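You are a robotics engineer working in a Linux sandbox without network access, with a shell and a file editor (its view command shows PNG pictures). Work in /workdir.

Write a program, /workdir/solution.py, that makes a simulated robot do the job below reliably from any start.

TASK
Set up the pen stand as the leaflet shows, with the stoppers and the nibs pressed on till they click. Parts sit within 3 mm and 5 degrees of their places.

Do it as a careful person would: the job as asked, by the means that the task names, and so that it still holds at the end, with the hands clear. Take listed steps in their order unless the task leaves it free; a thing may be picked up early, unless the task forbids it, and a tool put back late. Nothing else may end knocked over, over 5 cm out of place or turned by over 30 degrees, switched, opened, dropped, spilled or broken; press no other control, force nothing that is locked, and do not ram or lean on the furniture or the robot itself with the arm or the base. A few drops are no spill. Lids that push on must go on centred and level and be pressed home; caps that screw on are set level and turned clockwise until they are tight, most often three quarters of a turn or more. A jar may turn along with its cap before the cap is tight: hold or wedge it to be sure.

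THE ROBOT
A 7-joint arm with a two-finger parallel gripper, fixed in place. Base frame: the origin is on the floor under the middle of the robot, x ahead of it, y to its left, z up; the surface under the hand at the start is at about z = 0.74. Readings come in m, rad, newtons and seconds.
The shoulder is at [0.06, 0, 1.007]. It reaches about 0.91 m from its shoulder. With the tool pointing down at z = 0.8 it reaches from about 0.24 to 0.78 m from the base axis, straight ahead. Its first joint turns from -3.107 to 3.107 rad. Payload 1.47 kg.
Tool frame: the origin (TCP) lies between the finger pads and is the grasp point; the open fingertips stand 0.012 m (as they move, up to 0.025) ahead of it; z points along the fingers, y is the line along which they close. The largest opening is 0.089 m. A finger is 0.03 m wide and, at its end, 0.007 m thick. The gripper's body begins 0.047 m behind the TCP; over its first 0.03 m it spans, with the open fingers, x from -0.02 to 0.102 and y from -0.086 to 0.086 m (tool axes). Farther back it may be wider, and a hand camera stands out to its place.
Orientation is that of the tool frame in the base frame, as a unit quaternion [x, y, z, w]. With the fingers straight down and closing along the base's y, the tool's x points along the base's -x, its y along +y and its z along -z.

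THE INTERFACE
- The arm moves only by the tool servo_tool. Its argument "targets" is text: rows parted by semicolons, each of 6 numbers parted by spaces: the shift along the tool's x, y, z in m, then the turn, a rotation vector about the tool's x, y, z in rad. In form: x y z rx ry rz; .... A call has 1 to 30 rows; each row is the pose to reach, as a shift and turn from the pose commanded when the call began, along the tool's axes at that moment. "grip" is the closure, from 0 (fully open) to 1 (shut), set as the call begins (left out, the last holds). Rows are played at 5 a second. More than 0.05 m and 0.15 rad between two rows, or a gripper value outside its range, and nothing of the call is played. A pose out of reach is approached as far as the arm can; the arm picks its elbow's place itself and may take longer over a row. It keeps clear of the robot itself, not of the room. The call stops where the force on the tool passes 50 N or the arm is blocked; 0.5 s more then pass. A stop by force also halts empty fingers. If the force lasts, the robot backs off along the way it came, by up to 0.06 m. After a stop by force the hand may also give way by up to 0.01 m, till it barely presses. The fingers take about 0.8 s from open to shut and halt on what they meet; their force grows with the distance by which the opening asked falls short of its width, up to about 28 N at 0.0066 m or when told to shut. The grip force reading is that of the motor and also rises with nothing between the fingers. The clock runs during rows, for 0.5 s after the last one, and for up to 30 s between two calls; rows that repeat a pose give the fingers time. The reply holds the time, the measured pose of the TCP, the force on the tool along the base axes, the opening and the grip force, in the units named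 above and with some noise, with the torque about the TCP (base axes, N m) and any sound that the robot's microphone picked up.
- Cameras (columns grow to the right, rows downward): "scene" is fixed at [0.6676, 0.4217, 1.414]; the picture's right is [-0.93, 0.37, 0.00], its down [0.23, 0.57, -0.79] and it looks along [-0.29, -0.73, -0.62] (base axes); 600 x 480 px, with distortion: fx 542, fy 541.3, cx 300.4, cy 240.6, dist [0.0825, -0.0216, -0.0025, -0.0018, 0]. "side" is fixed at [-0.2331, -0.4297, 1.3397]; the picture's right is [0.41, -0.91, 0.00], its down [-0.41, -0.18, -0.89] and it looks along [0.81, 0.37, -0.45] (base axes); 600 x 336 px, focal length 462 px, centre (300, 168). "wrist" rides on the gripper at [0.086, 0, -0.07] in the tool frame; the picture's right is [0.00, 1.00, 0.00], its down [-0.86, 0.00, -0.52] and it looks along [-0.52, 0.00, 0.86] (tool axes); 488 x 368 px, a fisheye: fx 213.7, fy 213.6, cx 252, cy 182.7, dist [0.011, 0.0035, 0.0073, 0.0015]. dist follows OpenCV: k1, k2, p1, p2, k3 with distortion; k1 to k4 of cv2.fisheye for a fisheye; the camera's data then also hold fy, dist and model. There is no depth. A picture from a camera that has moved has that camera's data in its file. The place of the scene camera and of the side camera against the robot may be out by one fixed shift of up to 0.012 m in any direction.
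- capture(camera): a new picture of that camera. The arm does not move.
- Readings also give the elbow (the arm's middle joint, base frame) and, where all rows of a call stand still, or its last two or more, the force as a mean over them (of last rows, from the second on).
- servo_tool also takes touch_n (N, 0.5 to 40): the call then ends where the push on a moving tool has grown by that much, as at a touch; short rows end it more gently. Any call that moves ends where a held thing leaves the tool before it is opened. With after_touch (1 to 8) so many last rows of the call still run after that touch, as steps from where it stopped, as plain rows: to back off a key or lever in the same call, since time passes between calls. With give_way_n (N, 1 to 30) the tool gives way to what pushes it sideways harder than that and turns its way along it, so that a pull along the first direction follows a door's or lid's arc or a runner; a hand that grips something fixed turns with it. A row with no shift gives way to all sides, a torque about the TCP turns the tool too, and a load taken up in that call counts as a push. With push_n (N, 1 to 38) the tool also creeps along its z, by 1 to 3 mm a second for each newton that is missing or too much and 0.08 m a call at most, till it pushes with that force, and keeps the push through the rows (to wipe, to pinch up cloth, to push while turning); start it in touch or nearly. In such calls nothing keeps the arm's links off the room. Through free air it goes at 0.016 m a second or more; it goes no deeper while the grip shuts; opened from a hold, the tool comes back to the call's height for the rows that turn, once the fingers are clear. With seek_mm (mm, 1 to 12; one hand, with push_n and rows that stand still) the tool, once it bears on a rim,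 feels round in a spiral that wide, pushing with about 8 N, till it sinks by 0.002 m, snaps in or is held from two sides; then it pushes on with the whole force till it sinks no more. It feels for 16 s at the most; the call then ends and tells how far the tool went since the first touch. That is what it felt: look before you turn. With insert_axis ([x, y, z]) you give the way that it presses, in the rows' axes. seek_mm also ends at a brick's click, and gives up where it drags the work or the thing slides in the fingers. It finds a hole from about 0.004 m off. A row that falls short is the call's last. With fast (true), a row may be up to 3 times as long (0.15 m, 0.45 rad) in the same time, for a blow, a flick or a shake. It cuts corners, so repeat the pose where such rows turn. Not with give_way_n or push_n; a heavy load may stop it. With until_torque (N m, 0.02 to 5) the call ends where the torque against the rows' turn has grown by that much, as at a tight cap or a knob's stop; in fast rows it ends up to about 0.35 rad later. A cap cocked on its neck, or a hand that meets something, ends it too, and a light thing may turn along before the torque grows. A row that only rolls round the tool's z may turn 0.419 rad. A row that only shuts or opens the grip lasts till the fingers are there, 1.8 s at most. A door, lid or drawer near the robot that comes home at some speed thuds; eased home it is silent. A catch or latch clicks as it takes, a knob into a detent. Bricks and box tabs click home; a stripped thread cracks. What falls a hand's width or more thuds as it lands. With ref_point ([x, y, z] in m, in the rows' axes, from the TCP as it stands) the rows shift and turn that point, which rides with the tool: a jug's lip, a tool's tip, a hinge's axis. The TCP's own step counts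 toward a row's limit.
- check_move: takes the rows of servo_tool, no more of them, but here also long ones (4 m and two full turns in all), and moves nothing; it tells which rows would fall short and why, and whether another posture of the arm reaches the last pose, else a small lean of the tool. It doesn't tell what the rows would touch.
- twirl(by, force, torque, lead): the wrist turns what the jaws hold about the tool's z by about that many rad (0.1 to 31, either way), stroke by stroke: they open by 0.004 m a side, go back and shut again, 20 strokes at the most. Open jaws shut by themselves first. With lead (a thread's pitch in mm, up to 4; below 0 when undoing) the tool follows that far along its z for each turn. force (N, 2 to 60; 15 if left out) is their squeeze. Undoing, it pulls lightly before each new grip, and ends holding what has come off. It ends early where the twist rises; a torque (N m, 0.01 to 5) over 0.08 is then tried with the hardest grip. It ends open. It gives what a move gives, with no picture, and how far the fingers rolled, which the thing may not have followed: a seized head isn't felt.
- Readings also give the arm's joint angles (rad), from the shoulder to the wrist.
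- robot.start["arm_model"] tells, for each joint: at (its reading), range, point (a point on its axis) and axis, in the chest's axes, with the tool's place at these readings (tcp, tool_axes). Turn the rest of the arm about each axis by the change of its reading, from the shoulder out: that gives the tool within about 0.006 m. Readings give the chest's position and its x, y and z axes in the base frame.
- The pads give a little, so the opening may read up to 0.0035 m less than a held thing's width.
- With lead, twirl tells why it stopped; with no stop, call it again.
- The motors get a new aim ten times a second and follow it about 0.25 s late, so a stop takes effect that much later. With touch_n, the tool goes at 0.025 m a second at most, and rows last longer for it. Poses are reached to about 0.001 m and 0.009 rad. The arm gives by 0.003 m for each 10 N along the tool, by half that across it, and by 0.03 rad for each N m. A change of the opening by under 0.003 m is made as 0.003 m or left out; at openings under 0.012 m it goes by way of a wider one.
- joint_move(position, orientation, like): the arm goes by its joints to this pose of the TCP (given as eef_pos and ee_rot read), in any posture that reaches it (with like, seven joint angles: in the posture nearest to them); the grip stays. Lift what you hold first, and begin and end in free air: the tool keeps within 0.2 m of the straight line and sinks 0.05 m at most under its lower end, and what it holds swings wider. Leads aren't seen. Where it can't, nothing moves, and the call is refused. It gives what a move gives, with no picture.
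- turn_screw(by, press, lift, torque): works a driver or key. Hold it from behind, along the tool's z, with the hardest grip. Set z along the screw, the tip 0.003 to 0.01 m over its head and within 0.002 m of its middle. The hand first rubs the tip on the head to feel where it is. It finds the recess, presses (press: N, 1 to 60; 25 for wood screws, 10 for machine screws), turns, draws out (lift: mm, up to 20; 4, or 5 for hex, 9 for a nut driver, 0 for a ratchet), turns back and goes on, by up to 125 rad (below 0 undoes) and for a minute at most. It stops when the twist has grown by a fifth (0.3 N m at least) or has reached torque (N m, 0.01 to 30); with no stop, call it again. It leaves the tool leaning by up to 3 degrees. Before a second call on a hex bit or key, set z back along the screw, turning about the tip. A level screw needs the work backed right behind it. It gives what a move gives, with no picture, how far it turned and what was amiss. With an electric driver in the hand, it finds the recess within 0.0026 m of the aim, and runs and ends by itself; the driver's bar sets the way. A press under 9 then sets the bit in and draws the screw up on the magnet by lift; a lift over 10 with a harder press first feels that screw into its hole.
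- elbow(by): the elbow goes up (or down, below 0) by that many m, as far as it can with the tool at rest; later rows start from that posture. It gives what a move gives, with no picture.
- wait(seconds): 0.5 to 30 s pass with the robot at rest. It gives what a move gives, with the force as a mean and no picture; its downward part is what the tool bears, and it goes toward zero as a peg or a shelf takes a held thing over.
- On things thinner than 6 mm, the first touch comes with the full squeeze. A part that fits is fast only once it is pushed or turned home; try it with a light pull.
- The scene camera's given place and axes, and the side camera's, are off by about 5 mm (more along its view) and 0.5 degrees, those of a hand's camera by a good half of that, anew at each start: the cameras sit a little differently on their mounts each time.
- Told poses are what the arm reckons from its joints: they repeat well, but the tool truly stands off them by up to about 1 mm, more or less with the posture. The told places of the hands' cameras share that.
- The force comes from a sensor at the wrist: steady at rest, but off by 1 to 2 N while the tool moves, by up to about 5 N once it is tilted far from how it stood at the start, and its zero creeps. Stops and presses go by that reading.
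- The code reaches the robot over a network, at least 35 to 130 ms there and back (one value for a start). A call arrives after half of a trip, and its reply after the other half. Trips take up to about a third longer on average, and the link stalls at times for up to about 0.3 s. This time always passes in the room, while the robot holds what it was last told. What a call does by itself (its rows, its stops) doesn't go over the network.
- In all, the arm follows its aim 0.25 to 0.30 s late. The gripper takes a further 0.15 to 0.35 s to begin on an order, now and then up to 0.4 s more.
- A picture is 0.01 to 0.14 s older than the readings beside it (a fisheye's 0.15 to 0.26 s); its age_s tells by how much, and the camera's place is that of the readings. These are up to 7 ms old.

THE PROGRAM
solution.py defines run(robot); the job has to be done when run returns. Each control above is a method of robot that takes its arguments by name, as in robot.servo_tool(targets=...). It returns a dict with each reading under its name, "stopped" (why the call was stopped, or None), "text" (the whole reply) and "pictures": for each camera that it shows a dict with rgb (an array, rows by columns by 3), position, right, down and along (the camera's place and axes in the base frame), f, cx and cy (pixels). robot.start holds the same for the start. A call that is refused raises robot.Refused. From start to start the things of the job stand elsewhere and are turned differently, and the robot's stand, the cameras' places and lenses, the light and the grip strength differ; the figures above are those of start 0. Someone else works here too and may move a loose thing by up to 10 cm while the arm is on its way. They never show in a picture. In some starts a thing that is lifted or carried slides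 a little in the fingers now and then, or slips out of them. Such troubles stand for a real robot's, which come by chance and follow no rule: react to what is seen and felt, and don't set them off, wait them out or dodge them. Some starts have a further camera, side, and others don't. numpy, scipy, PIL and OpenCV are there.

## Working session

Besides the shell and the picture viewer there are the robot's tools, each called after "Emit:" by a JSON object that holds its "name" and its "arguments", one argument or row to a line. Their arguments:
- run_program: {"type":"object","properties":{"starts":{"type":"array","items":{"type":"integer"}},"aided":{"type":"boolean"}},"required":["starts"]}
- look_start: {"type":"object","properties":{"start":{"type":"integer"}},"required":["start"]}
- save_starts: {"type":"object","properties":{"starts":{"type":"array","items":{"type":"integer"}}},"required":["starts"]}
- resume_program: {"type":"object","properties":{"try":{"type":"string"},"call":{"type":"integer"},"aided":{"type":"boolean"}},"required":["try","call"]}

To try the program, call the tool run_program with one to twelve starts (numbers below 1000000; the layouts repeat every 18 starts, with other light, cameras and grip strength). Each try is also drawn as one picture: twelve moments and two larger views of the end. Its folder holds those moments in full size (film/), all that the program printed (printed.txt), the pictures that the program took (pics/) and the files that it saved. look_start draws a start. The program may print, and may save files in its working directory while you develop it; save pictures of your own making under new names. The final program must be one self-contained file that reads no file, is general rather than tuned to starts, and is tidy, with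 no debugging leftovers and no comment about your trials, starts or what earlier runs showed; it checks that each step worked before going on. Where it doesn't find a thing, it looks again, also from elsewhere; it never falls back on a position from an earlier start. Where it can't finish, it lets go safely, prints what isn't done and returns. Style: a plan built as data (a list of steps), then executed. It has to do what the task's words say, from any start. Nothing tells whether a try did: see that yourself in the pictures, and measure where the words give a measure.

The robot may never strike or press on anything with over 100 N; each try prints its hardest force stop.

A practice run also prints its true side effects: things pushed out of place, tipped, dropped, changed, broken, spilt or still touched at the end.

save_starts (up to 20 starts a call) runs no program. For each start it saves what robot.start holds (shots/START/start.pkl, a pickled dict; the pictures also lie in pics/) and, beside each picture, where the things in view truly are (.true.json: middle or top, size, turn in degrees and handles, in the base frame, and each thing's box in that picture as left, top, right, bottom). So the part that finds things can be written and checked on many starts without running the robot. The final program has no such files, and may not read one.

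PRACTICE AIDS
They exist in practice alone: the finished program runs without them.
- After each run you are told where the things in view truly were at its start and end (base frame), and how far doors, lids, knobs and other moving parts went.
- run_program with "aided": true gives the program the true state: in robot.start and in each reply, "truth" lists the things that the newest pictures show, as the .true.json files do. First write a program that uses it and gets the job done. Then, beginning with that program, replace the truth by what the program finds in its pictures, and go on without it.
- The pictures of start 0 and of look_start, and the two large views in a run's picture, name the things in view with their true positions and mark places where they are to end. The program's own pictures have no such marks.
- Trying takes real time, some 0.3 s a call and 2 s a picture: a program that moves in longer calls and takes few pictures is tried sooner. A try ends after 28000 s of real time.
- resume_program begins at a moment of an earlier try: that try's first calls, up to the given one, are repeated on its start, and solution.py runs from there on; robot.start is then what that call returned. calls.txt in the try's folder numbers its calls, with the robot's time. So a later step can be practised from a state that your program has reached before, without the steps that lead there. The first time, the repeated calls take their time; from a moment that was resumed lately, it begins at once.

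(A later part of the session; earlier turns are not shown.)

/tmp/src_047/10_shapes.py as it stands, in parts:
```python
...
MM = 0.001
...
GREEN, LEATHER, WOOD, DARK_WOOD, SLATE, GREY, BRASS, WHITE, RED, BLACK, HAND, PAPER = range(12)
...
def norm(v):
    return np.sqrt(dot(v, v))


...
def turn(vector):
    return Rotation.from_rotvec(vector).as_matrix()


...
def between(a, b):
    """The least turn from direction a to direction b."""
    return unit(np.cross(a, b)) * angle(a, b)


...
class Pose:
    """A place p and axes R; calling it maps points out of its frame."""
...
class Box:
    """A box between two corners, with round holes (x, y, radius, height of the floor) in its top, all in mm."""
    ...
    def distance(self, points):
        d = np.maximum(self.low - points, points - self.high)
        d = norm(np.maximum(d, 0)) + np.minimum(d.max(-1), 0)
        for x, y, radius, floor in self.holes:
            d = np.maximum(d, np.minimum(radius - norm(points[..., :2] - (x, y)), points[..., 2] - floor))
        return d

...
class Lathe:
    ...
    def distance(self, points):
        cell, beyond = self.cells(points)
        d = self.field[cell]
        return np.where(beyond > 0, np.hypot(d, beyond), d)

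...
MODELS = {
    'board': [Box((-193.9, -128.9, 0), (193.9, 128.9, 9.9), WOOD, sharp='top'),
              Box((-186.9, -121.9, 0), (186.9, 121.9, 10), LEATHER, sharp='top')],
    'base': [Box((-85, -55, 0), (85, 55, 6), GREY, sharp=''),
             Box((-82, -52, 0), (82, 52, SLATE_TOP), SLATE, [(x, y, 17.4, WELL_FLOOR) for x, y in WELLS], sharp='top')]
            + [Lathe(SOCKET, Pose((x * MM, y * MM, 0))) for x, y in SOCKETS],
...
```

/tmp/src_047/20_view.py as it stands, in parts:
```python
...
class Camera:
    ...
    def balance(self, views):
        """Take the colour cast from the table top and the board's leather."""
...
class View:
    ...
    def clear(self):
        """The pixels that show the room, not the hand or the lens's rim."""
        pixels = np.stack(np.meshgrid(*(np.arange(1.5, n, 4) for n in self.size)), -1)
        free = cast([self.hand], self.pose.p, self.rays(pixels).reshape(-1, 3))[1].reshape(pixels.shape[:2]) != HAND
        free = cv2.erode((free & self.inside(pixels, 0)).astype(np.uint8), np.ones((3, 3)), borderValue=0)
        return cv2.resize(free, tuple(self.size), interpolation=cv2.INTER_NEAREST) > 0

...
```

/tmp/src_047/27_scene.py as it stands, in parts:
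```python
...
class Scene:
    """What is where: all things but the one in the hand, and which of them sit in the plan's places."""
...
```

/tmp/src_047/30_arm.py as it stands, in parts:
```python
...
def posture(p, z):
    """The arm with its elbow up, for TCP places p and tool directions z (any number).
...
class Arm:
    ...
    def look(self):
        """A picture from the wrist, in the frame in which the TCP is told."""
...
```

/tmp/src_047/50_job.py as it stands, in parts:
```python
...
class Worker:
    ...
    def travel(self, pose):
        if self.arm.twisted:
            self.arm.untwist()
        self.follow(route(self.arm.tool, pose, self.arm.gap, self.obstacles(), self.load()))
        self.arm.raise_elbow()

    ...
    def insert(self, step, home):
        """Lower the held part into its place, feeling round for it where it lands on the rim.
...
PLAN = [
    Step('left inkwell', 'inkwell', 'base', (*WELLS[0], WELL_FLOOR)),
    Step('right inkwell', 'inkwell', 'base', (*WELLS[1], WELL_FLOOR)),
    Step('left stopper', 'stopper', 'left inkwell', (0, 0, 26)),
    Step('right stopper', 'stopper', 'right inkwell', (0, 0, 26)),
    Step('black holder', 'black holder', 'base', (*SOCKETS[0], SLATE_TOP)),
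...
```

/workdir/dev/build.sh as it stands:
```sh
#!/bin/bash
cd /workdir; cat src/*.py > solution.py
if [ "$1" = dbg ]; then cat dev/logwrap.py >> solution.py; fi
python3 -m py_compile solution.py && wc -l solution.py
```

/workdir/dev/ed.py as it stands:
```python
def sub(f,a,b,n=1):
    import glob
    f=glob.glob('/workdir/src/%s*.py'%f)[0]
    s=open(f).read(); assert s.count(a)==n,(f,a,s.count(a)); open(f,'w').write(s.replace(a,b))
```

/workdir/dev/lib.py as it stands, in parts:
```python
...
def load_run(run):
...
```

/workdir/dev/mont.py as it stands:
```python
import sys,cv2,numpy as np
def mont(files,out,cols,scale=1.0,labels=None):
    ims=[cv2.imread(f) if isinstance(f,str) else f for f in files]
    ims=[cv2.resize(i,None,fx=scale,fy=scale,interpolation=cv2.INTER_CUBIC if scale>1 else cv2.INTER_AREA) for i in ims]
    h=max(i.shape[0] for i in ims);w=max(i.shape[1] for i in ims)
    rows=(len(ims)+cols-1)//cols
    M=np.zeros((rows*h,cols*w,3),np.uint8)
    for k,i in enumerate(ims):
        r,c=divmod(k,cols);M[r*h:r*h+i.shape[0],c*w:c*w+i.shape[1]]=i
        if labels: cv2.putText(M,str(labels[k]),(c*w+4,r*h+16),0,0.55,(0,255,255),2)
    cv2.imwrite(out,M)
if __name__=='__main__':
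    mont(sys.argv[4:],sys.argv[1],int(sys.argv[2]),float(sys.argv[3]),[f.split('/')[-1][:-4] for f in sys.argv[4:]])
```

View /tmp/p.png

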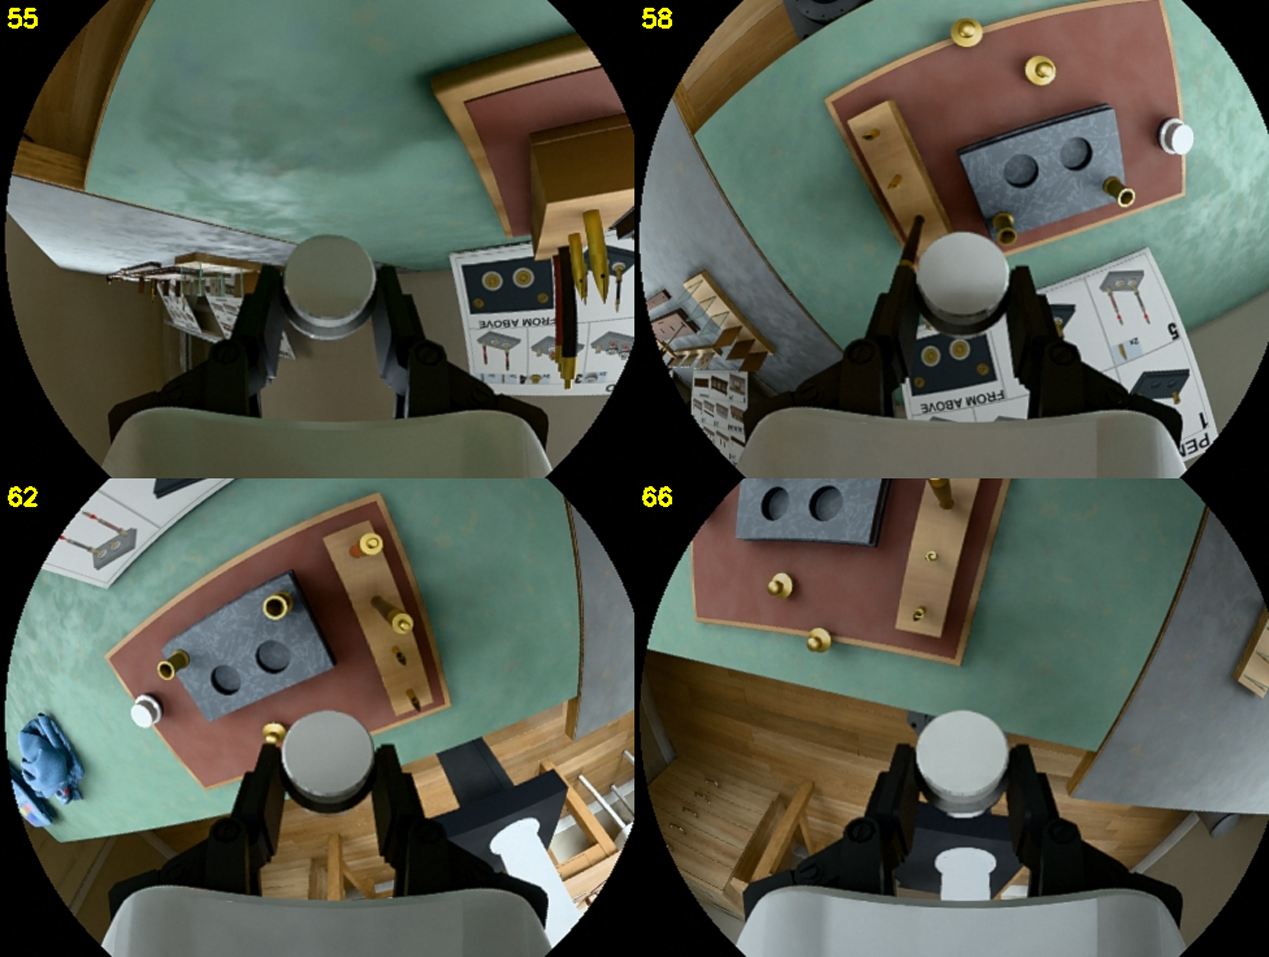

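```bash
cd /workdir; sed -n 1,135p src/20_view.py; cat src/30_arm.py
```

```text
# -------------------------------------------------------------------- pictures

# The shades of each stuff: log red/green, log blue/green and log brightness, then their spreads.
SHADES = {
    GREEN: [(-0.26, -0.25, 4.4, 0.10, 0.08, 0.35), (-0.16, -0.16, 5.0, 0.05, 0.05, 0.22)],
    LEATHER: [(0.71, -0.57, 3.7, 0.07, 0.16, 0.30), (0.57, -0.31, 4.3, 0.05, 0.06, 0.18),
              (0.48, -0.21, 4.6, 0.05, 0.05, 0.18)],
    WOOD: [(0.42, -1.12, 3.8, 0.04, 0.20, 0.27), (0.34, -0.69, 4.5, 0.04, 0.10, 0.18),
           (0.27, -0.40, 4.9, 0.04, 0.08, 0.20)],
    SLATE: [(0.00, -0.03, 4.0, 0.08, 0.09, 0.28), (-0.03, 0.00, 4.6, 0.04, 0.05, 0.28)],
    GREY: [(0.03, -0.08, 3.4, 0.18, 0.15, 0.50), (-0.03, 0.00, 4.6, 0.04, 0.05, 0.28)],
    BRASS: [(0.34, -1.65, 3.6, 0.08, 0.28, 0.33), (0.25, -1.05, 4.3, 0.05, 0.18, 0.27),
            (0.20, -0.70, 4.8, 0.05, 0.12, 0.26), (0.13, -0.40, 5.2, 0.05, 0.12, 0.18)],
    WHITE: [(0.15, -0.22, 4.3, 0.12, 0.11, 0.35), (0.04, -0.07, 5.2, 0.05, 0.06, 0.25),
            (0.01, -0.03, 5.5, 0.04, 0.05, 0.20)],
    RED: [(1.30, -1.22, 3.4, 0.12, 0.20, 0.25), (1.05, -0.85, 4.0, 0.14, 0.25, 0.30)],
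    BLACK: [(0.42, -0.58, 2.65, 0.16, 0.28, 0.22), (0.15, -0.20, 3.3, 0.15, 0.20, 0.30)],
    HAND: [(0.11, -0.45, 3.1, 0.15, 0.28, 0.53)],
    PAPER: [(0.10, -0.16, 4.8, 0.05, 0.07, 0.30), (0.05, -0.08, 5.3, 0.04, 0.05, 0.22)],
}
SHADES[DARK_WOOD] = SHADES[WOOD]


def tones(rgb):
    logs = np.log(cv2.GaussianBlur(rgb, (0, 0), 0.7) + 6)
    return np.stack([logs[..., 0] - logs[..., 1], logs[..., 2] - logs[..., 1], logs.mean(-1)], -1)


def likelihoods(tone):
    """The log likelihood of each stuff for each of these tones."""
    def likelihood(shade):
        return -4.5 * np.log1p((((tone - shade[:3]) / shade[3:]) ** 2).sum(-1) / 6) - np.log(shade[3:]).sum()

    return np.stack([np.max([*map(likelihood, np.float32(SHADES[stuff]))], 0) for stuff in sorted(SHADES)], -1)


class Camera:
    """What is learnt about the wrist camera: how it sits on its mount, and its colour cast."""

    def __init__(self):
        self.mount, self.tint = Pose(), np.zeros(3, np.float32)

    def balance(self, views):
        """Take the colour cast from the table top and the board's leather."""
        tone = np.vstack([tones(view.rgb)[::4, ::4].reshape(-1, 3) for view in views])
        offs = [tone - SHADES[stuff][-1][:3] for stuff in (GREEN, LEATHER)]
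        bins = [np.linspace(-0.31, 0.31, 32)] * 2 + [np.linspace(-0.85, 0.85, 18)]
        votes = np.prod([gaussian_filter(np.histogramdd(off, bins)[0], 1.5) for off in offs], 0)
        tint = [edges[k:k + 2].mean() for edges, k in zip(bins, np.unravel_index(votes.argmax(), votes.shape))]
        near = [off[norm((off - tint) / (0.05, 0.05, 0.3)) < 2] for off in offs]
        if min(map(len, near)) > 50:
            self.tint = np.mean([np.median(off, 0) for off in near], 0).astype(np.float32)


class View:
    """One picture of the wrist camera."""

    def __init__(self, picture, told, camera, tool, gap):
        self.rgb = picture['rgb'].astype(np.float32)
        self.focal = np.array([picture['f'], picture.get('fy', picture['f'])])
        self.centre = np.array([picture['cx'], picture['cy']])
        self.dist = np.array(picture['dist'], float)
        self.told, self.camera = told, camera
        self.hand = Thing('hand', tool, fingers(gap, grow=2) + PALM)
        self.size = np.array(self.rgb.shape[1::-1])

    @property
    def pose(self):
        return self.told @ self.camera.mount

    @cached_property
    def matches(self):
        """How well each pixel suits each stuff, from 0 to 1."""
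        logs = likelihoods(tones(self.rgb) - self.camera.tint)
        return np.clip(1 + (logs - np.maximum(logs.max(-1, keepdims=True), 1)) / 6, 0, 1)

    @cached_property
    def glints(self):
        """How much yellower each pixel is than those round it, from 0 to 1."""
        blueness = np.clip(200 + 80 * tones(self.rgb)[..., 1], 0, 255).astype(np.uint8)
        return np.clip((cv2.medianBlur(blueness, 19).astype(np.float32) - blueness - 3) / 20, 0, 1)

    @cached_property
    def clear(self):
        """The pixels that show the room, not the hand or the lens's rim."""
        pixels = np.stack(np.meshgrid(*(np.arange(1.5, n, 4) for n in self.size)), -1)
        free = cast([self.hand], self.pose.p, self.rays(pixels).reshape(-1, 3))[1].reshape(pixels.shape[:2]) != HAND
        free = cv2.erode((free & self.inside(pixels, 0)).astype(np.uint8), np.ones((3, 3)), borderValue=0)
        return cv2.resize(free, tuple(self.size), interpolation=cv2.INTER_NEAREST) > 0

    def cells(self, points):
        """The rows and columns at which the points show."""
        q = np.clip(self.project(points) + 0.5, 0, self.size - 1).astype(int)
        return q[..., 1], q[..., 0]

    def bend(self, theta):
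        """The fisheye's law: how far from the centre, in focal lengths, a ray at this angle shows."""
        return theta * np.polyval([*self.dist[::-1], 1], theta ** 2)

    def project(self, points):
        q = self.pose.local(points)
        r = np.hypot(q[..., 0], q[..., 1]) + 1e-12
        return q[..., :2] * (self.bend(np.arctan2(r, q[..., 2])) / r)[..., None] * self.focal + self.centre

    def rays(self, pixels):
        q = (pixels - self.centre) / self.focal
        r = norm(q) + 1e-12
        table = np.linspace(0, 1.6, 400)
        theta = np.interp(r, self.bend(table), table)
        return np.concatenate([q * (np.sin(theta) / r)[..., None], np.cos(theta)[..., None]], -1) @ self.pose.R.T

    def inside(self, pixels, margin=5):
        return (((pixels > margin) & (pixels < self.size - margin)).all(-1)
                & (norm(pixels - self.centre) < 0.485 * self.size[0] - margin))

    def sample(self, image, pixels):
        q = pixels.astype(np.float32)
        return cv2.remap(image, q[..., 0], q[..., 1], cv2.INTER_CUBIC, borderMode=cv2.BORDER_REPLICATE)

    def visible_edges(self, thing, others):
        """The thing's edge points that nothing hides, with their directions."""
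        eye = self.pose.p
        points, tangents = thing.outline(eye)
        keep = self.inside(self.project(points)) & (norm(np.cross(unit(points - eye), tangents)) > 0.2)
        points, tangents = points[keep], tangents[keep]
        depth, _ = cast([thing, self.hand, *others], eye, unit(points - eye), shrink=0.25 * MM)
        keep = depth > norm(points - eye) - 0.8 * MM
        return points[keep], tangents[keep]

    def find_edges(self, points, tangents, reach):
        """For each point: the picture's normal, the offset of the real edge along it and its strength."""
        pixels = self.project(points)
        along = unit(self.project(points + tangents * 0.2 * MM) - pixels)


# ------------------------------------------------------------------- the arm

SHOULDER = np.array([0.06, 0, 1.007])
UPPER_ARM, FOREARM, FOREARM_DROOP = 0.2977, 0.3512, 12.75 * DEG
WRIST_BACK, WRIST_ASIDE = 0.2468, 0.076
ROLL_LIMIT = 2.85
CAMERA = Pose((0.086, 0, -0.0695), np.stack([Y, turn(-31.1 * DEG * Y) @ -X, turn(-31.1 * DEG * Y) @ Z], 1))


def posture(p, z):
    """The arm with its elbow up, for TCP places p and tool directions z (any number).

    Returns the elbow, the wrist centre, the direction from that towards the
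    tool's axis, and how far inside its reach the arm is (below 0: outside).
    A straight wrist counts as out of reach, as the arm flips over there.
    """
    flange = p - WRIST_BACK * z
    wrist = flange - WRIST_ASIDE * unit((flange - SHOULDER) * (1, 1, 0))
    for _ in range(5):
        line = wrist - SHOULDER
        span, out = norm(line), unit(line * (1, 1, 0))
        lift = np.arcsin(line[..., 2] / span) + np.arccos(
            np.clip((span ** 2 + UPPER_ARM ** 2 - FOREARM ** 2) / (2 * span * UPPER_ARM), -1, 1))
        elbow = SHOULDER + UPPER_ARM * (np.cos(lift)[..., None] * out + np.sin(lift)[..., None] * Z)
        slope = np.arcsin(unit(wrist - elbow)[..., 2]) - FOREARM_DROOP
        forearm = np.cos(slope)[..., None] * out + np.sin(slope)[..., None] * Z
        outward = np.cross(z, np.cross(Z, out))
        bend = dot(forearm, outward)
        aside = unit(square_to(forearm, z) + outward * np.maximum(0.1 - bend, 0)[..., None])
        wrist = flange - WRIST_ASIDE * aside
    line = wrist - SHOULDER
    kink = np.hypot(np.maximum(bend, 0), dot(z, np.cross(Z, out))) + 1.5 * np.minimum(bend, 0)
    slack = np.min([UPPER_ARM + FOREARM - 0.009 - norm(line), norm(line[..., :2]) - 0.15,
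                    0.1 * (2.35 - angle(forearm, z)), 0.1 * (kink - 0.25)], 0)
    return elbow, wrist, aside, slack


def slack_of(poses):
    return posture(np.array([pose.p for pose in poses]), np.array([pose.axis for pose in poses]))[3]


def roll_of(p, R):
    """The last joint's angle for tool poses, and how far inside its reach the arm is."""
    _, _, aside, slack = posture(p, R[..., 2])
    return np.arctan2(-dot(aside, R[..., 1]), dot(aside, R[..., 0])), slack


def tool_axes(p, z, roll):
    aside = posture(p, z)[2]
    x = np.cos(roll)[..., None] * aside + np.sin(roll)[..., None] * np.cross(z, aside)
    return np.stack([x, np.cross(z, x), z], -1)


def sweep(a, b, step=0.036, swing=0.11):
    """Tool poses from a to b on a straight line; the last joint never passes its stop."""
    rolls = [roll_of(e.p, e.R)[0] for e in (a, b)]
    count = int(max(norm(b.p - a.p) / step, (abs(rolls[1] - rolls[0]) + angle(a.axis, b.axis)) / swing)) + 1
    while True:
        t = np.linspace(0, 1, count + 1)
        p, z = a.p + t[:, None] * (b.p - a.p), unit(a.axis + t[:, None] * (b.axis - a.axis))
        R = tool_axes(p, z, rolls[0] + t * (rolls[1] - rolls[0]))
        if norm(turn_of(R[:-1].transpose(0, 2, 1) @ R[1:])).max() < 1.15 * swing or count > 150:
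            return [Pose(*e) for e in zip(p[1:], R[1:])]
        count += 1 + count // 4


def slide(a, b, step):
    """Tool poses from a to a nearby b."""
    by = turn_of(b.R @ a.R.T)
    count = int(max(norm(b.p - a.p) / step, norm(by) / 0.1)) + 1
    return [Pose(a.p + t * (b.p - a.p), turn(t * by) @ a.R) for t in np.linspace(0, 1, count + 1)[1:]]


class Arm:
    """The robot's controls, in terms of poses."""

    def __init__(self, robot):
        self.robot, self.camera = robot, Camera()
        self.sightings, self.sounds = [], []
        self.read(robot.start)

    def read(self, reply):
        self.tool = Pose(reply['eef_pos'], Rotation.from_quat(reply['ee_rot']).as_matrix())
        self.force, self.gap = np.array(reply['ft_force']), reply['finger_gap']
        self.elbow, self.joints, self.stopped = np.array(reply['elbow']), reply['joint angles'], reply['stopped']
        self.sounds += [line for line in reply['text'].splitlines() if line.startswith('heard')]

    @property
    def touched(self):
        return 'changed by as much' in (self.stopped or '')

    @property
    def lost_load(self):
        return 'left the tool' in (self.stopped or '')

    @property
    def heard_click(self):
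        return any(word in sound for sound in self.sounds for word in ('snap', 'click'))

    def follow(self, poses, rest=1, **options):
        """Play the poses; says whether all of them were played."""
        poses = poses + poses[-1:] * rest
        for k in range(0, len(poses), 30):
            rows = [self.tool.inverse() @ pose for pose in poses[k:k + 30]]
            text = '; '.join(' '.join(f'{v:.5f}' for v in (*row.p, *turn_of(row.R))) for row in rows)
            self.read(self.robot.servo_tool(targets=text, **options))
            left = self.tool.inverse() @ poses[k:k + 30][-1]
            if not self.stopped and (norm(left.p) > 9 * MM or norm(turn_of(left.R)) > 4 * DEG):
                self.stopped = 'it fell short of its aim'
            if self.stopped:
                return False
        return True

    def raise_elbow(self):
        """The elbow drifts aside and down as the hand rolls; the paths are planned with it up."""
        if norm(self.elbow - posture(self.tool.p, self.tool.axis)[0]) > 0.04:
            self.read(self.robot.elbow(by=0.2))

    @property
    def twisted(self):
        """The arm is not in the posture that the paths are planned for."""
        roll = roll_of(self.tool.p, self.tool.R)[0]
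        return abs(self.joints[4]) > 2.3 or self.joints[5] < -0.3 or abs(self.joints[6] - roll) > 2.2

    def untwist(self):
        """Rise, and go by the joints to the arm's usual posture."""
        self.follow(slide(self.tool, self.tool.shifted(max(1.03 - self.tool.p[2], 0) * Z), 0.02))
        bearing = heading(self.tool.p - SHOULDER)
        p = SHOULDER + turn(bearing * Z) @ (0.4, 0, 0.09)
        quaternion = Rotation.from_matrix(tool_axes(p, -Z, np.array(0))).as_quat()
        self.read(self.robot.joint_move(position=p.tolist(), orientation=quaternion.tolist(),
                                        like=[float(bearing), -0.19, 0, 1.9, 0, 1.43, 0]))

    def open_to(self, gap):
        self.follow([self.tool], rest=0, grip=float(np.clip(1 - gap / FULL_GAP, 0, 1)))

    def look(self):
        """A picture from the wrist, in the frame in which the TCP is told."""
        picture = self.robot.capture(camera='wrist')['pictures']['wrist']
        axes = Rotation.from_matrix(np.stack([picture[k] for k in ('right', 'down', 'along')], 1)).as_matrix()
        self.sightings.append((self.tool.R, picture['position'] - self.tool(CAMERA.p)))
        rows = np.vstack([np.hstack([R, np.eye(3)]) for R, _ in self.sightings])
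        apart = np.linalg.solve(rows.T @ rows + np.diag([0.5, 0.5, 0.5, 0.05, 0.05, 0.05]),
                                rows.T @ np.concatenate([d for _, d in self.sightings]))
        return View(picture, Pose(picture['position'] - apart[3:], axes), self.camera, self.tool, self.gap)
```

```bash
cd /workdir; cat > /tmp/e.py <<'EOF'
import sys; sys.path.insert(0,'dev')
from ed import sub
sub('50', """                self.travel(pose)
                return [self.arm.look()]
""", """                self.travel(pose)
                view = self.arm.look()
                for solid in self.part.solids if self.part else ():
                    view.hand.solids.append(Box(solid.low / MM - 1, solid.high / MM + 1, HAND, frame=self.hold.pose))
                return [view]
""")
sub('27', '''        """Less than 1 where a close look has already failed to find a part that stands or lies like this one."""
        return 0.85 ** sum(norm(t.middle - part.middle) < 20 * MM and t.standing == part.standing for t in self.refuted)
''', '''        """0 inside another thing, and less than 1 where a close look has failed to find a part in such a posture."""
        if any(t.distance(part.middle) < -1 * MM for t in self.things if t.kind != part.kind):
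            return 0
        return 0.85 ** sum(norm(t.middle - part.middle) < 20 * MM and t.standing == part.standing for t in self.refuted)
''')
EOF
python3 /tmp/e.py; cat dev/k6.py; cat > dev/g3.py <<'EOF'
from lib import *
import itertools
V=load_run('047_start308'); g=[58,60,62,64]
V.cam.balance([V[V.log[0]['n']]])
hold=Pose(np.array([21.3,.4,7.3])*MM, turn(between(Z,np.array([-.85,-.007,.526]))))
views=[V[k] for k in g]
for v in views:
    s=MODELS['inkwell'][0]; v.hand.solids.append(Box(s.low/MM-1,s.high/MM+1,HAND,frame=hold))
_c=confirm
def confirm(p,*a,**k):
    r=_c(p,*a,**k)
    if r>.25: print('%.2f'%r,p.kind,np.round(p.middle*1e3))
    return r
import lib; lib.confirm=confirm
S=Scene(PLAN,views,'inkwell'); print(S.complete,[(t.kind,np.round(t.middle*1e3)) for t in S.things])
cv2.imwrite('/tmp/p.png',np.hstack([(v.rgb[...,::-1]*(.4+.6*v.clear[...,None])).astype(np.uint8) for v in views[:2]]))
EOF
timeout 300 python3 dev/g3.py
```

```text
# regression: Scene() on logged surveys against truth
from lib import *
import itertools,time
def job(a):
    run,g=a
    V=load_run(run); V.cam.balance([V[g[0]]]); t0=time.time()
    if g[0]<6: V.cam.mount=Pose()
    out=''
    for n in (5,9):
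        views=[V[k] for k in g[:n]]
        try: S=Scene(PLAN,views)
        except Trouble as e: S=None; out+=' '+str(e)
        if S and S.complete or len(g)<=n: break
    if not S: return f'{run} #{g[0]} FAIL {out}'
    tr={(t['name'],tuple(np.round(t['centre'],2))):t for v in views for t in v.truth or []}
    T=[t for t in truth_things(tr.values()) if t.kind in STOCK]
    mine=[t for t in S.things if t.kind in STOCK]
    for t in T:
        c=np.array(t.truth['centre']); m=[u for u in mine if u.kind==t.kind and norm(u.middle-c)<.008]
        if not m: out+=' MISS %s%s t%d'%(t.kind,c,t.truth['tilt'])
        elif norm(m[0].middle-c)>.004 or abs(m[0].pose.tilt/DEG-t.truth['tilt'])>10: out+=' OFF %s%s t%d/%d'%(t.kind,((m[0].middle-c)*1000).round(1),m[0].pose.tilt/DEG,t.truth['tilt'])
    for u in mine:
        if T and not any(u.kind==t.kind and norm(u.middle-t.truth['centre'])<.008 for t in T): out+=' FALSE %s%s'%(u.kind,u.middle.round(3))
    return f'{run} #{g[0]} v{len(views)} placed{len(S.placed)-1} {"" if S.complete else "INCOMPLETE"} {time.time()-t0:.0f}s'+out
if __name__=='__main__':
    from multiprocessing import Pool
    jobs=[]
    for pat in sys.argv[1:]:
      for r in sorted(glob.glob(f'runs/{pat}*/shots.pkl')):
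        run=r.split('/')[1]; V=load_run(run); G=[[c['n'] for c in g] for tag,g in itertools.groupby(V.log,key=lambda c:c['tag'] in ('survey','look_for_board')) if tag]
        G=[g for g in G if len(g)>=5]
        jobs+=[(run,g[:9]) for g in G[:3]+G[3:][-1:]]
    n=0
    for l in Pool(2).imap(job,jobs):
        n+=1
        if any(w in l for w in('MISS','OFF','FALSE','FAIL','INCOM')): print(l,flush=True)
    print(n,'surveys')
0.37 nib [635. 169. 799.]
0.34 nib [639. 171. 799.]
0.73 nib [533. 167. 799.]
0.72 nib [583. 168. 799.]
0.59 black holder [633. 169. 821.]
0.86 red holder [683. 170. 820.]
0.72 inkwell [632. 477. 767.]
0.84 stopper [531. 334. 764.]
0.88 stopper [474. 279. 764.]
True [('board', array([601., 314., 745.])), ('base', array([636., 314., 753.])), ('block', array([608., 169., 765.])), ('leaflet', array([892., 244., 872.])), ('inkwell', array([632., 477., 767.])), ('stopper', array([474., 279., 764.])), ('stopper', array([531., 334., 764.])), ('black holder', array([633., 169., 821.])), ('red holder', array([683., 170., 820.])), ('nib', array([533., 167., 799.])), ('nib', array([583., 168., 799.]))]
```

View /tmp/p.png

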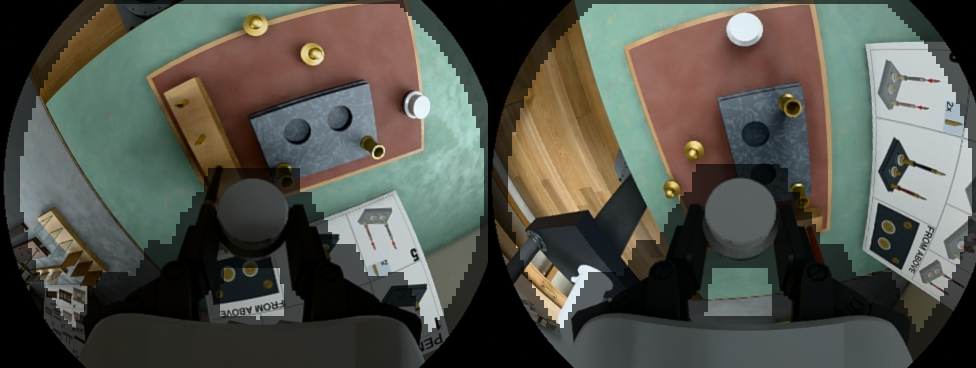

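```bash
cd /workdir; export OMP_NUM_THREADS=1 OPENBLAS_NUM_THREADS=1; dev/build.sh dbg; timeout 570 python3 dev/k6.py 034 | cut -c1-220
```

```text
2210 solution.py
30 surveys
```

Emit:
{"name": "run_program", "arguments": {
  "starts": [316,317,318,319,320,321,322,323,324,325,326,327]
}}

```text
start 316: the program ran to its end; ended at 426 s after 249 calls; force stops 0; side effects: none; picture: runs/048_start316/film.png
truly, at the start (base frame, m): slate stand base middle [0.548, 0.205, 0.779], turned -90.0 degrees; china inkwell middle [0.485, 0.369, 0.766], turned -132.0 degrees; black pen holder middle [0.543, 0.06, 0.82], turned 90.0 degrees; china inkwell middle [0.676, 0.359, 0.76], turned -130.0 degrees; red pen holder middle [0.593, 0.06, 0.82], turned 90.0 degrees; brass stopper middle [0.642, 0.252, 0.764], turned 172.0 degrees; gilt nib middle [0.443, 0.06, 0.799], turned -90.0 degrees; brass stopper middle [0.425, 0.24, 0.764], turned -75.0 degrees; gilt nib middle [0.493, 0.06, 0.799], turned -90.0 degrees; brown desk board middle [0.513, 0.205, 0.745], turned -90.0 degrees; nib block middle [0.518, 0.06, 0.768], turned -90.0 degrees
truly, at the end (base frame, m): slate stand base middle [0.548, 0.205, 0.779], turned -90.0 degrees; china inkwell middle [0.532, 0.235, 0.776], turned -144.0 degrees; black pen holder middle [0.578, 0.269, 0.838], turned 114.0 degrees; china inkwell middle [0.532, 0.175, 0.776], turned 175.0 degrees; red pen holder middle [0.578, 0.141, 0.838], turned 100.0 degrees; brass stopper middle [0.532, 0.175, 0.8], turned 165.0 degrees; gilt nib middle [0.578, 0.141, 0.913], turned -91.0 degrees; brass stopper middle [0.532, 0.235, 0.8], turned -81.0 degrees; gilt nib middle [0.578, 0.269, 0.913], turned -90.0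 degrees; nib block middle [0.518, 0.06, 0.768], turned -90.0 degrees; brown desk board middle [0.513, 0.205, 0.745], turned -90.0 degrees; leaflet middle [0.808, 0.212, 0.873], turned -86.0 degrees
The pen stand is set up.

start 317: the program ran to its end; ended at 458 s after 271 calls; force stops 0; side effects: none; picture: runs/048_start317/film.png
truly, at the start (base frame, m): slate stand base middle [0.577, 0.197, 0.779], turned 6.0 degrees; china inkwell middle [0.583, 0.379, 0.766], turned -68.0 degrees; black pen holder middle [0.548, 0.078, 0.82], turned 91.0 degrees; china inkwell middle [0.351, 0.21, 0.76], turned 102.0 degrees; red pen holder middle [0.598, 0.079, 0.82], turned 91.0 degrees; brass stopper middle [0.346, 0.373, 0.752], turned -73.0 degrees; gilt nib middle [0.448, 0.077, 0.799], turned -89.0 degrees; brass stopper middle [0.457, 0.318, 0.764], turned -115.0 degrees; gilt nib middle [0.498, 0.078, 0.799], turned -89.0 degrees; nib block middle [0.523, 0.078, 0.768], turned -89.0 degrees; brown desk board middle [0.517, 0.223, 0.745], turned -89.0 degrees
truly, at the end (base frame, m): slate stand base middle [0.577, 0.197, 0.779], turned 6.0 degrees; china inkwell middle [0.549, 0.177, 0.776], turned -83.0 degrees; black pen holder middle [0.51, 0.219, 0.838], turned 106.0 degrees; china inkwell middle [0.608, 0.184, 0.776], turned 140.0 degrees; red pen holder middle [0.637, 0.234, 0.838], turned 102.0 degrees; brass stopper middle [0.608, 0.184, 0.8], turned 148.0 degrees; gilt nib middle [0.637, 0.234, 0.913], turned 5.0 degrees; brass stopper middle [0.549, 0.177, 0.8], turned -136.0 degrees; gilt nib middle [0.51, 0.219, 0.913], turned 6.0 degrees; nib block middle [0.523, 0.078, 0.768], turned -89.0 degrees; brown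 desk board middle [0.517, 0.223, 0.745], turned -89.0 degrees
The pen stand is set up.

start 318: the program ran to its end; ended at 463 s after 267 calls; force stops 0; side effects: none; picture: runs/048_start318/film.png
truly, at the start (base frame, m): slate stand base middle [0.639, 0.213, 0.779], turned -100.0 degrees; china inkwell middle [0.641, 0.377, 0.766], turned -96.0 degrees; black pen holder middle [0.609, 0.071, 0.82], turned 80.0 degrees; china inkwell middle [0.744, 0.342, 0.766], turned 174.0 degrees; red pen holder middle [0.658, 0.062, 0.82], turned 80.0 degrees; brass stopper middle [0.459, 0.376, 0.752], turned -75.0 degrees; gilt nib middle [0.51, 0.088, 0.799], turned -100.0 degrees; brass stopper middle [0.511, 0.163, 0.764], turned 104.0 degrees; gilt nib middle [0.559, 0.079, 0.799], turned -100.0 degrees; nib block middle [0.584, 0.075, 0.768], turned -100.0 degrees; brown desk board middle [0.604, 0.219, 0.745], turned -100.0 degrees
truly, at the end (base frame, m): slate stand base middle [0.639, 0.213, 0.779], turned -100.0 degrees; china inkwell middle [0.628, 0.244, 0.776], turned -107.0 degrees; black pen holder middle [0.679, 0.27, 0.838], turned 100.0 degrees; china inkwell middle [0.618, 0.185, 0.776], turned -153.0 degrees; red pen holder middle [0.657, 0.144, 0.838], turned 90.0 degrees; brass stopper middle [0.618, 0.185, 0.8], turned -121.0 degrees; gilt nib middle [0.657, 0.144, 0.913], turned -98.0 degrees; brass stopper middle [0.628, 0.244, 0.8], turned 106.0 degrees; gilt nib middle [0.679, 0.27, 0.913], turned -99.0 degrees; nib block middle [0.584, 0.075, 0.768], turned -100.0 degrees; brown desk board middle [0.604, 0.219, 0.745], turned -100.0 degrees
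The pen stand is set up.

start 319: the program ran to its end; ended at 418 s after 247 calls; force stops 0; side effects: none; picture: runs/048_start319/film.png
truly, at the start (base frame, m): slate stand base middle [0.494, 0.218, 0.779], turned -83.0 degrees; china inkwell middle [0.348, 0.354, 0.766], turned 104.0 degrees; black pen holder middle [0.508, 0.074, 0.82], turned 97.0 degrees; china inkwell middle [0.441, 0.372, 0.766], turned 10.0 degrees; red pen holder middle [0.557, 0.08, 0.82], turned 97.0 degrees; brass stopper middle [0.291, 0.192, 0.752], turned 103.0 degrees; gilt nib middle [0.408, 0.061, 0.799], turned -83.0 degrees; brass stopper middle [0.398, 0.267, 0.764], turned -142.0 degrees; gilt nib middle [0.458, 0.067, 0.799], turned -83.0 degrees; nib block middle [0.483, 0.07, 0.768], turned -83.0 degrees; brown desk board middle [0.459, 0.214, 0.745], turned -83.0 degrees
truly, at the end (base frame, m): slate stand base middle [0.494, 0.218, 0.779], turned -83.0 degrees; china inkwell middle [0.481, 0.186, 0.776], turned 105.0 degrees; black pen holder middle [0.515, 0.285, 0.838], turned 123.0 degrees; china inkwell middle [0.473, 0.245, 0.776], turned -2.0 degrees; red pen holder middle [0.531, 0.159, 0.838], turned 108.0 degrees; brass stopper middle [0.481, 0.186, 0.8], turned 69.0 degrees; gilt nib middle [0.531, 0.159, 0.913], turned -85.0 degrees; brass stopper middle [0.473, 0.245, 0.8], turned -150.0 degrees; gilt nib middle [0.515, 0.285, 0.913], turned -83.0 degrees; nib block middle [0.483, 0.07, 0.768], turned -83.0 degrees; brown desk board middle [0.459, 0.214, 0.745], turned -83.0 degrees; leaflet middle [0.774, 0.279, 0.873], turned -88.0 degrees
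The pen stand is set up.

start 320: the program ran to its end; ended at 530 s after 284 calls; force stops 0; side effects: none; picture: runs/048_start320/film.png
truly, at the start (base frame, m): slate stand base middle [0.598, 0.158, 0.779], turned -90.0 degrees; china inkwell middle [0.724, 0.258, 0.76], turned -51.0 degrees; black pen holder middle [0.592, 0.013, 0.82], turned 90.0 degrees; china inkwell middle [0.389, 0.158, 0.76], turned -104.0 degrees; red pen holder middle [0.642, 0.013, 0.82], turned 90.0 degrees; brass stopper middle [0.496, 0.313, 0.764], turned 72.0 degrees; gilt nib middle [0.492, 0.014, 0.799], turned -90.0 degrees; brass stopper middle [0.493, 0.106, 0.764], turned -149.0 degrees; gilt nib middle [0.542, 0.014, 0.799], turned -90.0 degrees; clear pane middle [0.555, -0.445, 0.777], turned -90.0 degrees; clear pane middle [0.597, -0.445, 0.777], turned -90.0 degrees; clear pane middle [0.639, -0.445, 0.777], turned -90.0 degrees; nib block middle [0.567, 0.014, 0.768], turned -90.0 degrees; backing board middle [0.68, -0.445, 0.777], turned -90.0 degrees; slotted pane stand middle [0.658, -0.445, 0.748], turned -90.0 degrees; backing board middle [0.722, -0.445, 0.777], turned -90.0 degrees
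truly, at the end (base frame, m): slate stand base middle [0.598, 0.158, 0.779], turned -90.0 degrees; china inkwell middle [0.581, 0.129, 0.776], turned 57.0 degrees; black pen holder middle [0.628, 0.222, 0.838], turned 110.0 degrees; china inkwell middle [0.581, 0.188, 0.776], turned 104.0 degrees; red pen holder middle [0.627, 0.094, 0.838], turned 100.0 degrees; brass stopper middle [0.581, 0.129, 0.8], turned 56.0 degrees; gilt nib middle [0.627, 0.094, 0.913], turned -91.0 degrees; brass stopper middle [0.581, 0.188, 0.8], turned -146.0 degrees; gilt nib middle [0.628, 0.222, 0.913], turned -89.0 degrees; nib block middle [0.567, 0.013, 0.768], turned -90.0 degrees; brown desk board middle [0.563, 0.159, 0.745], turned -90.0 degrees
Looking again: the inkwell is not where it was
The pen stand is set up.

start 321: the program ran to its end; ended at 416 s after 242 calls; force stops 0; side effects: none; picture: runs/048_start321/film.png
truly, at the start (base frame, m): slate stand base middle [0.595, 0.221, 0.779], turned -93.0 degrees; china inkwell middle [0.386, 0.202, 0.761], turned -93.0 degrees; black pen holder middle [0.582, 0.077, 0.82], turned 87.0 degrees; china inkwell middle [0.689, 0.345, 0.766], turned 121.0 degrees; red pen holder middle [0.632, 0.074, 0.82], turned 87.0 degrees; brass stopper middle [0.457, 0.34, 0.764], turned -177.0 degrees; gilt nib middle [0.482, 0.082, 0.799], turned -93.0 degrees; brass stopper middle [0.495, 0.244, 0.764], turned -29.0 degrees; gilt nib middle [0.532, 0.079, 0.799], turned -93.0 degrees; nib block middle [0.557, 0.078, 0.768], turned -93.0 degrees; brown desk board middle [0.56, 0.223, 0.745], turned -93.0 degrees
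truly, at the end (base frame, m): slate stand base middle [0.595, 0.221, 0.779], turned -93.0 degrees; china inkwell middle [0.577, 0.192, 0.776], turned -175.0 degrees; black pen holder middle [0.629, 0.283, 0.838], turned 107.0 degrees; china inkwell middle [0.581, 0.251, 0.776], turned 116.0 degrees; red pen holder middle [0.621, 0.156, 0.838], turned 96.0 degrees; brass stopper middle [0.577, 0.192, 0.8], turned 162.0 degrees; gilt nib middle [0.621, 0.156, 0.913], turned -93.0 degrees; brass stopper middle [0.581, 0.251, 0.8], turned -31.0 degrees; gilt nib middle [0.629, 0.283, 0.913], turned -94.0 degrees; nib block middle [0.557, 0.078, 0.768], turned -93.0 degrees; brown desk board middle [0.56, 0.223, 0.745], turned -93.0 degrees
The pen stand is set up.

start 322: the program ran to its end; ended at 483 s after 277 calls; force stops 0; side effects: none; picture: runs/048_start322/film.png
truly, at the start (base frame, m): slate stand base middle [0.648, 0.178, 0.779], turned -86.0 degrees; china inkwell middle [0.624, 0.321, 0.766], turned 71.0 degrees; black pen holder middle [0.653, 0.033, 0.82], turned 94.0 degrees; china inkwell middle [0.766, 0.3, 0.76], turned -85.0 degrees; red pen holder middle [0.703, 0.036, 0.82], turned 94.0 degrees; brass stopper middle [0.486, -0.038, 0.755], turned -90.0 degrees; gilt nib middle [0.553, 0.026, 0.799], turned -86.0 degrees; brass stopper middle [0.515, 0.119, 0.764], turned -161.0 degrees; gilt nib middle [0.603, 0.029, 0.799], turned -86.0 degrees; brown desk board middle [0.613, 0.175, 0.745], turned -86.0 degrees; nib block middle [0.628, 0.031, 0.768], turned -86.0 degrees
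truly, at the end (base frame, m): slate stand base middle [0.648, 0.178, 0.779], turned -86.0 degrees; china inkwell middle [0.63, 0.206, 0.776], turned 67.0 degrees; black pen holder middle [0.673, 0.244, 0.838], turned 114.0 degrees; china inkwell middle [0.634, 0.146, 0.776], turned -148.0 degrees; red pen holder middle [0.682, 0.116, 0.838], turned 99.0 degrees; brass stopper middle [0.634, 0.146, 0.8], turned 120.0 degrees; gilt nib middle [0.682, 0.116, 0.913], turned -87.0 degrees; brass stopper middle [0.63, 0.206, 0.8], turned -153.0 degrees; gilt nib middle [0.673, 0.244, 0.913], turned -86.0 degrees; nib block middle [0.628, 0.031, 0.768], turned -86.0 degrees; brown desk board middle [0.613, 0.175, 0.745], turned -86.0 degrees
The pen stand is set up.

start 323: the program ran to its end; ended at 460 s after 262 calls; force stops 0; side effects: none; picture: runs/048_start323/film.png
truly, at the start (base frame, m): slate stand base middle [0.69, 0.273, 0.778], turned 180.0 degrees; china inkwell middle [0.446, 0.321, 0.761], turned 75.0 degrees; black pen holder middle [0.655, 0.098, 0.82], turned 94.0 degrees; china inkwell middle [0.68, 0.387, 0.766], turned 94.0 degrees; red pen holder middle [0.705, 0.101, 0.82], turned 94.0 degrees; brass stopper middle [0.699, 0.176, 0.764], turned 66.0 degrees; gilt nib middle [0.555, 0.091, 0.799], turned -86.0 degrees; brass stopper middle [0.559, 0.296, 0.764], turned 2.0 degrees; gilt nib middle [0.605, 0.094, 0.799], turned -86.0 degrees; nib block middle [0.63, 0.096, 0.768], turned -86.0 degrees; clear pane middle [0.605, -0.395, 0.777], turned -90.0 degrees; clear pane middle [0.647, -0.395, 0.777], turned -90.0 degrees
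truly, at the end (base frame, m): slate stand base middle [0.69, 0.273, 0.778], turned 180.0 degrees; china inkwell middle [0.66, 0.289, 0.776], turned 27.0 degrees; black pen holder middle [0.756, 0.242, 0.836], turned 101.0 degrees; china inkwell middle [0.72, 0.288, 0.775], turned 89.0 degrees; red pen holder middle [0.627, 0.243, 0.839], turned 108.0 degrees; brass stopper middle [0.72, 0.288, 0.798], turned 71.0 degrees; gilt nib middle [0.629, 0.243, 0.913], turned 180.0 degrees; brass stopper middle [0.661, 0.289, 0.8], turned -2.0 degrees; gilt nib middle [0.757, 0.242, 0.911], turned -179.0 degrees; nib block middle [0.63, 0.096, 0.768], turned -86.0 degrees; brown desk board middle [0.615, 0.24, 0.745], turned -86.0 degrees
The pen stand is set up.

start 324: the program ran to its end; ended at 395 s after 222 calls; force stops 0; side effects: none; picture: runs/048_start324/film.png
truly, at the start (base frame, m): slate stand base middle [0.592, -0.115, 0.779], turned 132.0 degrees; china inkwell middle [0.717, -0.08, 0.766], turned 95.0 degrees; black pen holder middle [0.453, -0.23, 0.82], turned 48.0 degrees; china inkwell middle [0.427, -0.035, 0.766], turned 60.0 degrees; red pen holder middle [0.49, -0.263, 0.82], turned 48.0 degrees; brass stopper middle [0.573, -0.245, 0.764], turned -41.0 degrees; gilt nib middle [0.379, -0.163, 0.799], turned -132.0 degrees; brass stopper middle [0.504, 0.003, 0.764], turned 4.0 degrees; gilt nib middle [0.416, -0.196, 0.799], turned -132.0 degrees; nib block middle [0.434, -0.213, 0.768], turned -132.0 degrees; brown desk board middle [0.528, -0.102, 0.745], turned -132.0 degrees; leaflet middle [0.741, -0.335, 0.873], turned -124.0 degrees
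truly, at the end (base frame, m): slate stand base middle [0.592, -0.115, 0.779], turned 132.0 degrees; china inkwell middle [0.624, -0.126, 0.776], turned 87.0 degrees; black pen holder middle [0.613, -0.182, 0.838], turned 62.0 degrees; china inkwell middle [0.584, -0.082, 0.776], turned 59.0 degrees; red pen holder middle [0.527, -0.087, 0.838], turned 67.0 degrees; brass stopper middle [0.624, -0.126, 0.8], turned -28.0 degrees; gilt nib middle [0.527, -0.087, 0.913], turned 132.0 degrees; brass stopper middle [0.584, -0.082, 0.8], turned -3.0 degrees; gilt nib middle [0.613, -0.182, 0.913], turned 132.0 degrees; brown desk board middle [0.528, -0.102, 0.745], turned -132.0 degrees; nib block middle [0.434, -0.213, 0.768], turned -132.0 degrees
The pen stand is set up.

start 325: the program ran to its end; ended at 458 s after 264 calls; force stops 0; side effects: none; picture: runs/048_start325/film.png
truly, at the start (base frame, m): slate stand base middle [0.66, 0.152, 0.779], turned 90.0 degrees; china inkwell middle [0.659, 0.279, 0.766], turned -174.0 degrees; black pen holder middle [0.647, 0.031, 0.82], turned 90.0 degrees; china inkwell middle [0.736, 0.304, 0.766], turned -48.0 degrees; red pen holder middle [0.697, 0.031, 0.82], turned 90.0 degrees; brass stopper middle [0.451, 0.336, 0.752], turned 71.0 degrees; gilt nib middle [0.547, 0.031, 0.799], turned -90.0 degrees; brass stopper middle [0.513, 0.153, 0.764], turned -179.0 degrees; gilt nib middle [0.597, 0.031, 0.799], turned -90.0 degrees; nib block middle [0.622, 0.031, 0.768], turned -90.0 degrees; brown desk board middle [0.617, 0.176, 0.745], turned -90.0 degrees
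truly, at the end (base frame, m): slate stand base middle [0.66, 0.152, 0.779], turned 90.0 degrees; china inkwell middle [0.675, 0.123, 0.776], turned 172.0 degrees; black pen holder middle [0.63, 0.088, 0.838], turned 95.0 degrees; china inkwell middle [0.675, 0.182, 0.776], turned -34.0 degrees; red pen holder middle [0.629, 0.216, 0.838], turned 105.0 degrees; brass stopper middle [0.675, 0.182, 0.8], turned -179.0 degrees; gilt nib middle [0.629, 0.216, 0.913], turned 91.0 degrees; brass stopper middle [0.675, 0.123, 0.8], turned 175.0 degrees; gilt nib middle [0.63, 0.088, 0.913], turned 90.0 degrees; nib block middle [0.621, 0.031, 0.768], turned -90.0 degrees; brown desk board middle [0.617, 0.176, 0.745], turned -90.0 degrees
The pen stand is set up.

start 326: the program ran to its end; ended at 1701 s after 490 calls; force stops 0; side effects: ps well0 broken; picture: runs/048_start326/film.png
truly, at the start (base frame, m): slate stand base middle [0.636, 0.315, 0.779], turned -89.0 degrees; china inkwell middle [0.773, 0.442, 0.76], turned 85.0 degrees; black pen holder middle [0.634, 0.17, 0.82], turned 91.0 degrees; china inkwell middle [0.641, 0.463, 0.766], turned 80.0 degrees; red pen holder middle [0.684, 0.171, 0.82], turned 91.0 degrees; brass stopper middle [0.475, 0.279, 0.764], turned 149.0 degrees; gilt nib middle [0.534, 0.168, 0.799], turned -89.0 degrees; brass stopper middle [0.531, 0.334, 0.764], turned 121.0 degrees; gilt nib middle [0.584, 0.169, 0.799], turned -89.0 degrees
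truly, at the end (base frame, m): slate stand base middle [0.636, 0.315, 0.779], turned -89.0 degrees; china inkwell middle [-8.065, 0.049, -60.006], turned -81.0 degrees; black pen holder middle [0.665, 0.379, 0.838], turned -104.0 degrees; china inkwell middle [0.619, 0.344, 0.776], turned 71.0 degrees; red pen holder middle [0.667, 0.252, 0.838], turned 99.0 degrees; brass stopper middle [0.474, 0.279, 0.764], turned 149.0 degrees; gilt nib middle [0.667, 0.252, 0.913], turned -88.0 degrees; brass stopper middle [0.619, 0.344, 0.8], turned 114.0 degrees; gilt nib middle [0.665, 0.379, 0.913], turned -89.0 degrees; nib block middle [0.609, 0.169, 0.768], turned -89.0 degrees; brown desk board middle [0.601, 0.314, 0.745], turned -89.0 degrees
Looking again: the inkwell did not stay as it was put down
Looking again: the base is not where it was
While backing off: the inkwell is no longer between the fingers
Looking again: no inkwell is in sight
Looking again: no inkwell is in sight
Looking again: no inkwell is in sight
Looking again: no inkwell is in sight
Looking again: no inkwell is in sight
Looking again: no inkwell is in sight
Looking again: no inkwell is in sight
Not done: right inkwell, right stopper

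start 327: the program ran to its end; ended at 361 s after 216 calls; force stops 0; side effects: none; picture: runs/048_start327/film.png
truly, at the start (base frame, m): slate stand base middle [0.535, 0.233, 0.779], turned 7.0 degrees; china inkwell middle [0.382, 0.254, 0.766], turned -73.0 degrees; black pen holder middle [0.55, 0.141, 0.82], turned 100.0 degrees; china inkwell middle [0.483, 0.408, 0.766], turned -45.0 degrees; red pen holder middle [0.599, 0.15, 0.82], turned 100.0 degrees; brass stopper middle [0.395, 0.186, 0.764], turned -90.0 degrees; gilt nib middle [0.452, 0.124, 0.799], turned -80.0 degrees; brass stopper middle [0.426, 0.328, 0.764], turned -28.0 degrees; gilt nib middle [0.501, 0.133, 0.799], turned -80.0 degrees; nib block middle [0.525, 0.137, 0.768], turned -80.0 degrees
truly, at the end (base frame, m): slate stand base middle [0.534, 0.233, 0.779], turned 7.0 degrees; china inkwell middle [0.506, 0.213, 0.776], turned -86.0 degrees; black pen holder middle [0.467, 0.255, 0.838], turned 117.0 degrees; china inkwell middle [0.566, 0.22, 0.776], turned -84.0 degrees; red pen holder middle [0.594, 0.27, 0.838], turned 112.0 degrees; brass stopper middle [0.506, 0.213, 0.8], turned -92.0 degrees; gilt nib middle [0.594, 0.27, 0.913], turned 6.0 degrees; brass stopper middle [0.566, 0.22, 0.8], turned -52.0 degrees; gilt nib middle [0.467, 0.255, 0.913], turned 6.0 degrees; nib block middle [0.525, 0.137, 0.768], turned -80.0 degrees; brown desk board middle [0.496, 0.279, 0.745], turned -80.0 degrees; leaflet middle [0.819, 0.191, 0.873], turned -94.0 degrees
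The pen stand is set up.
```

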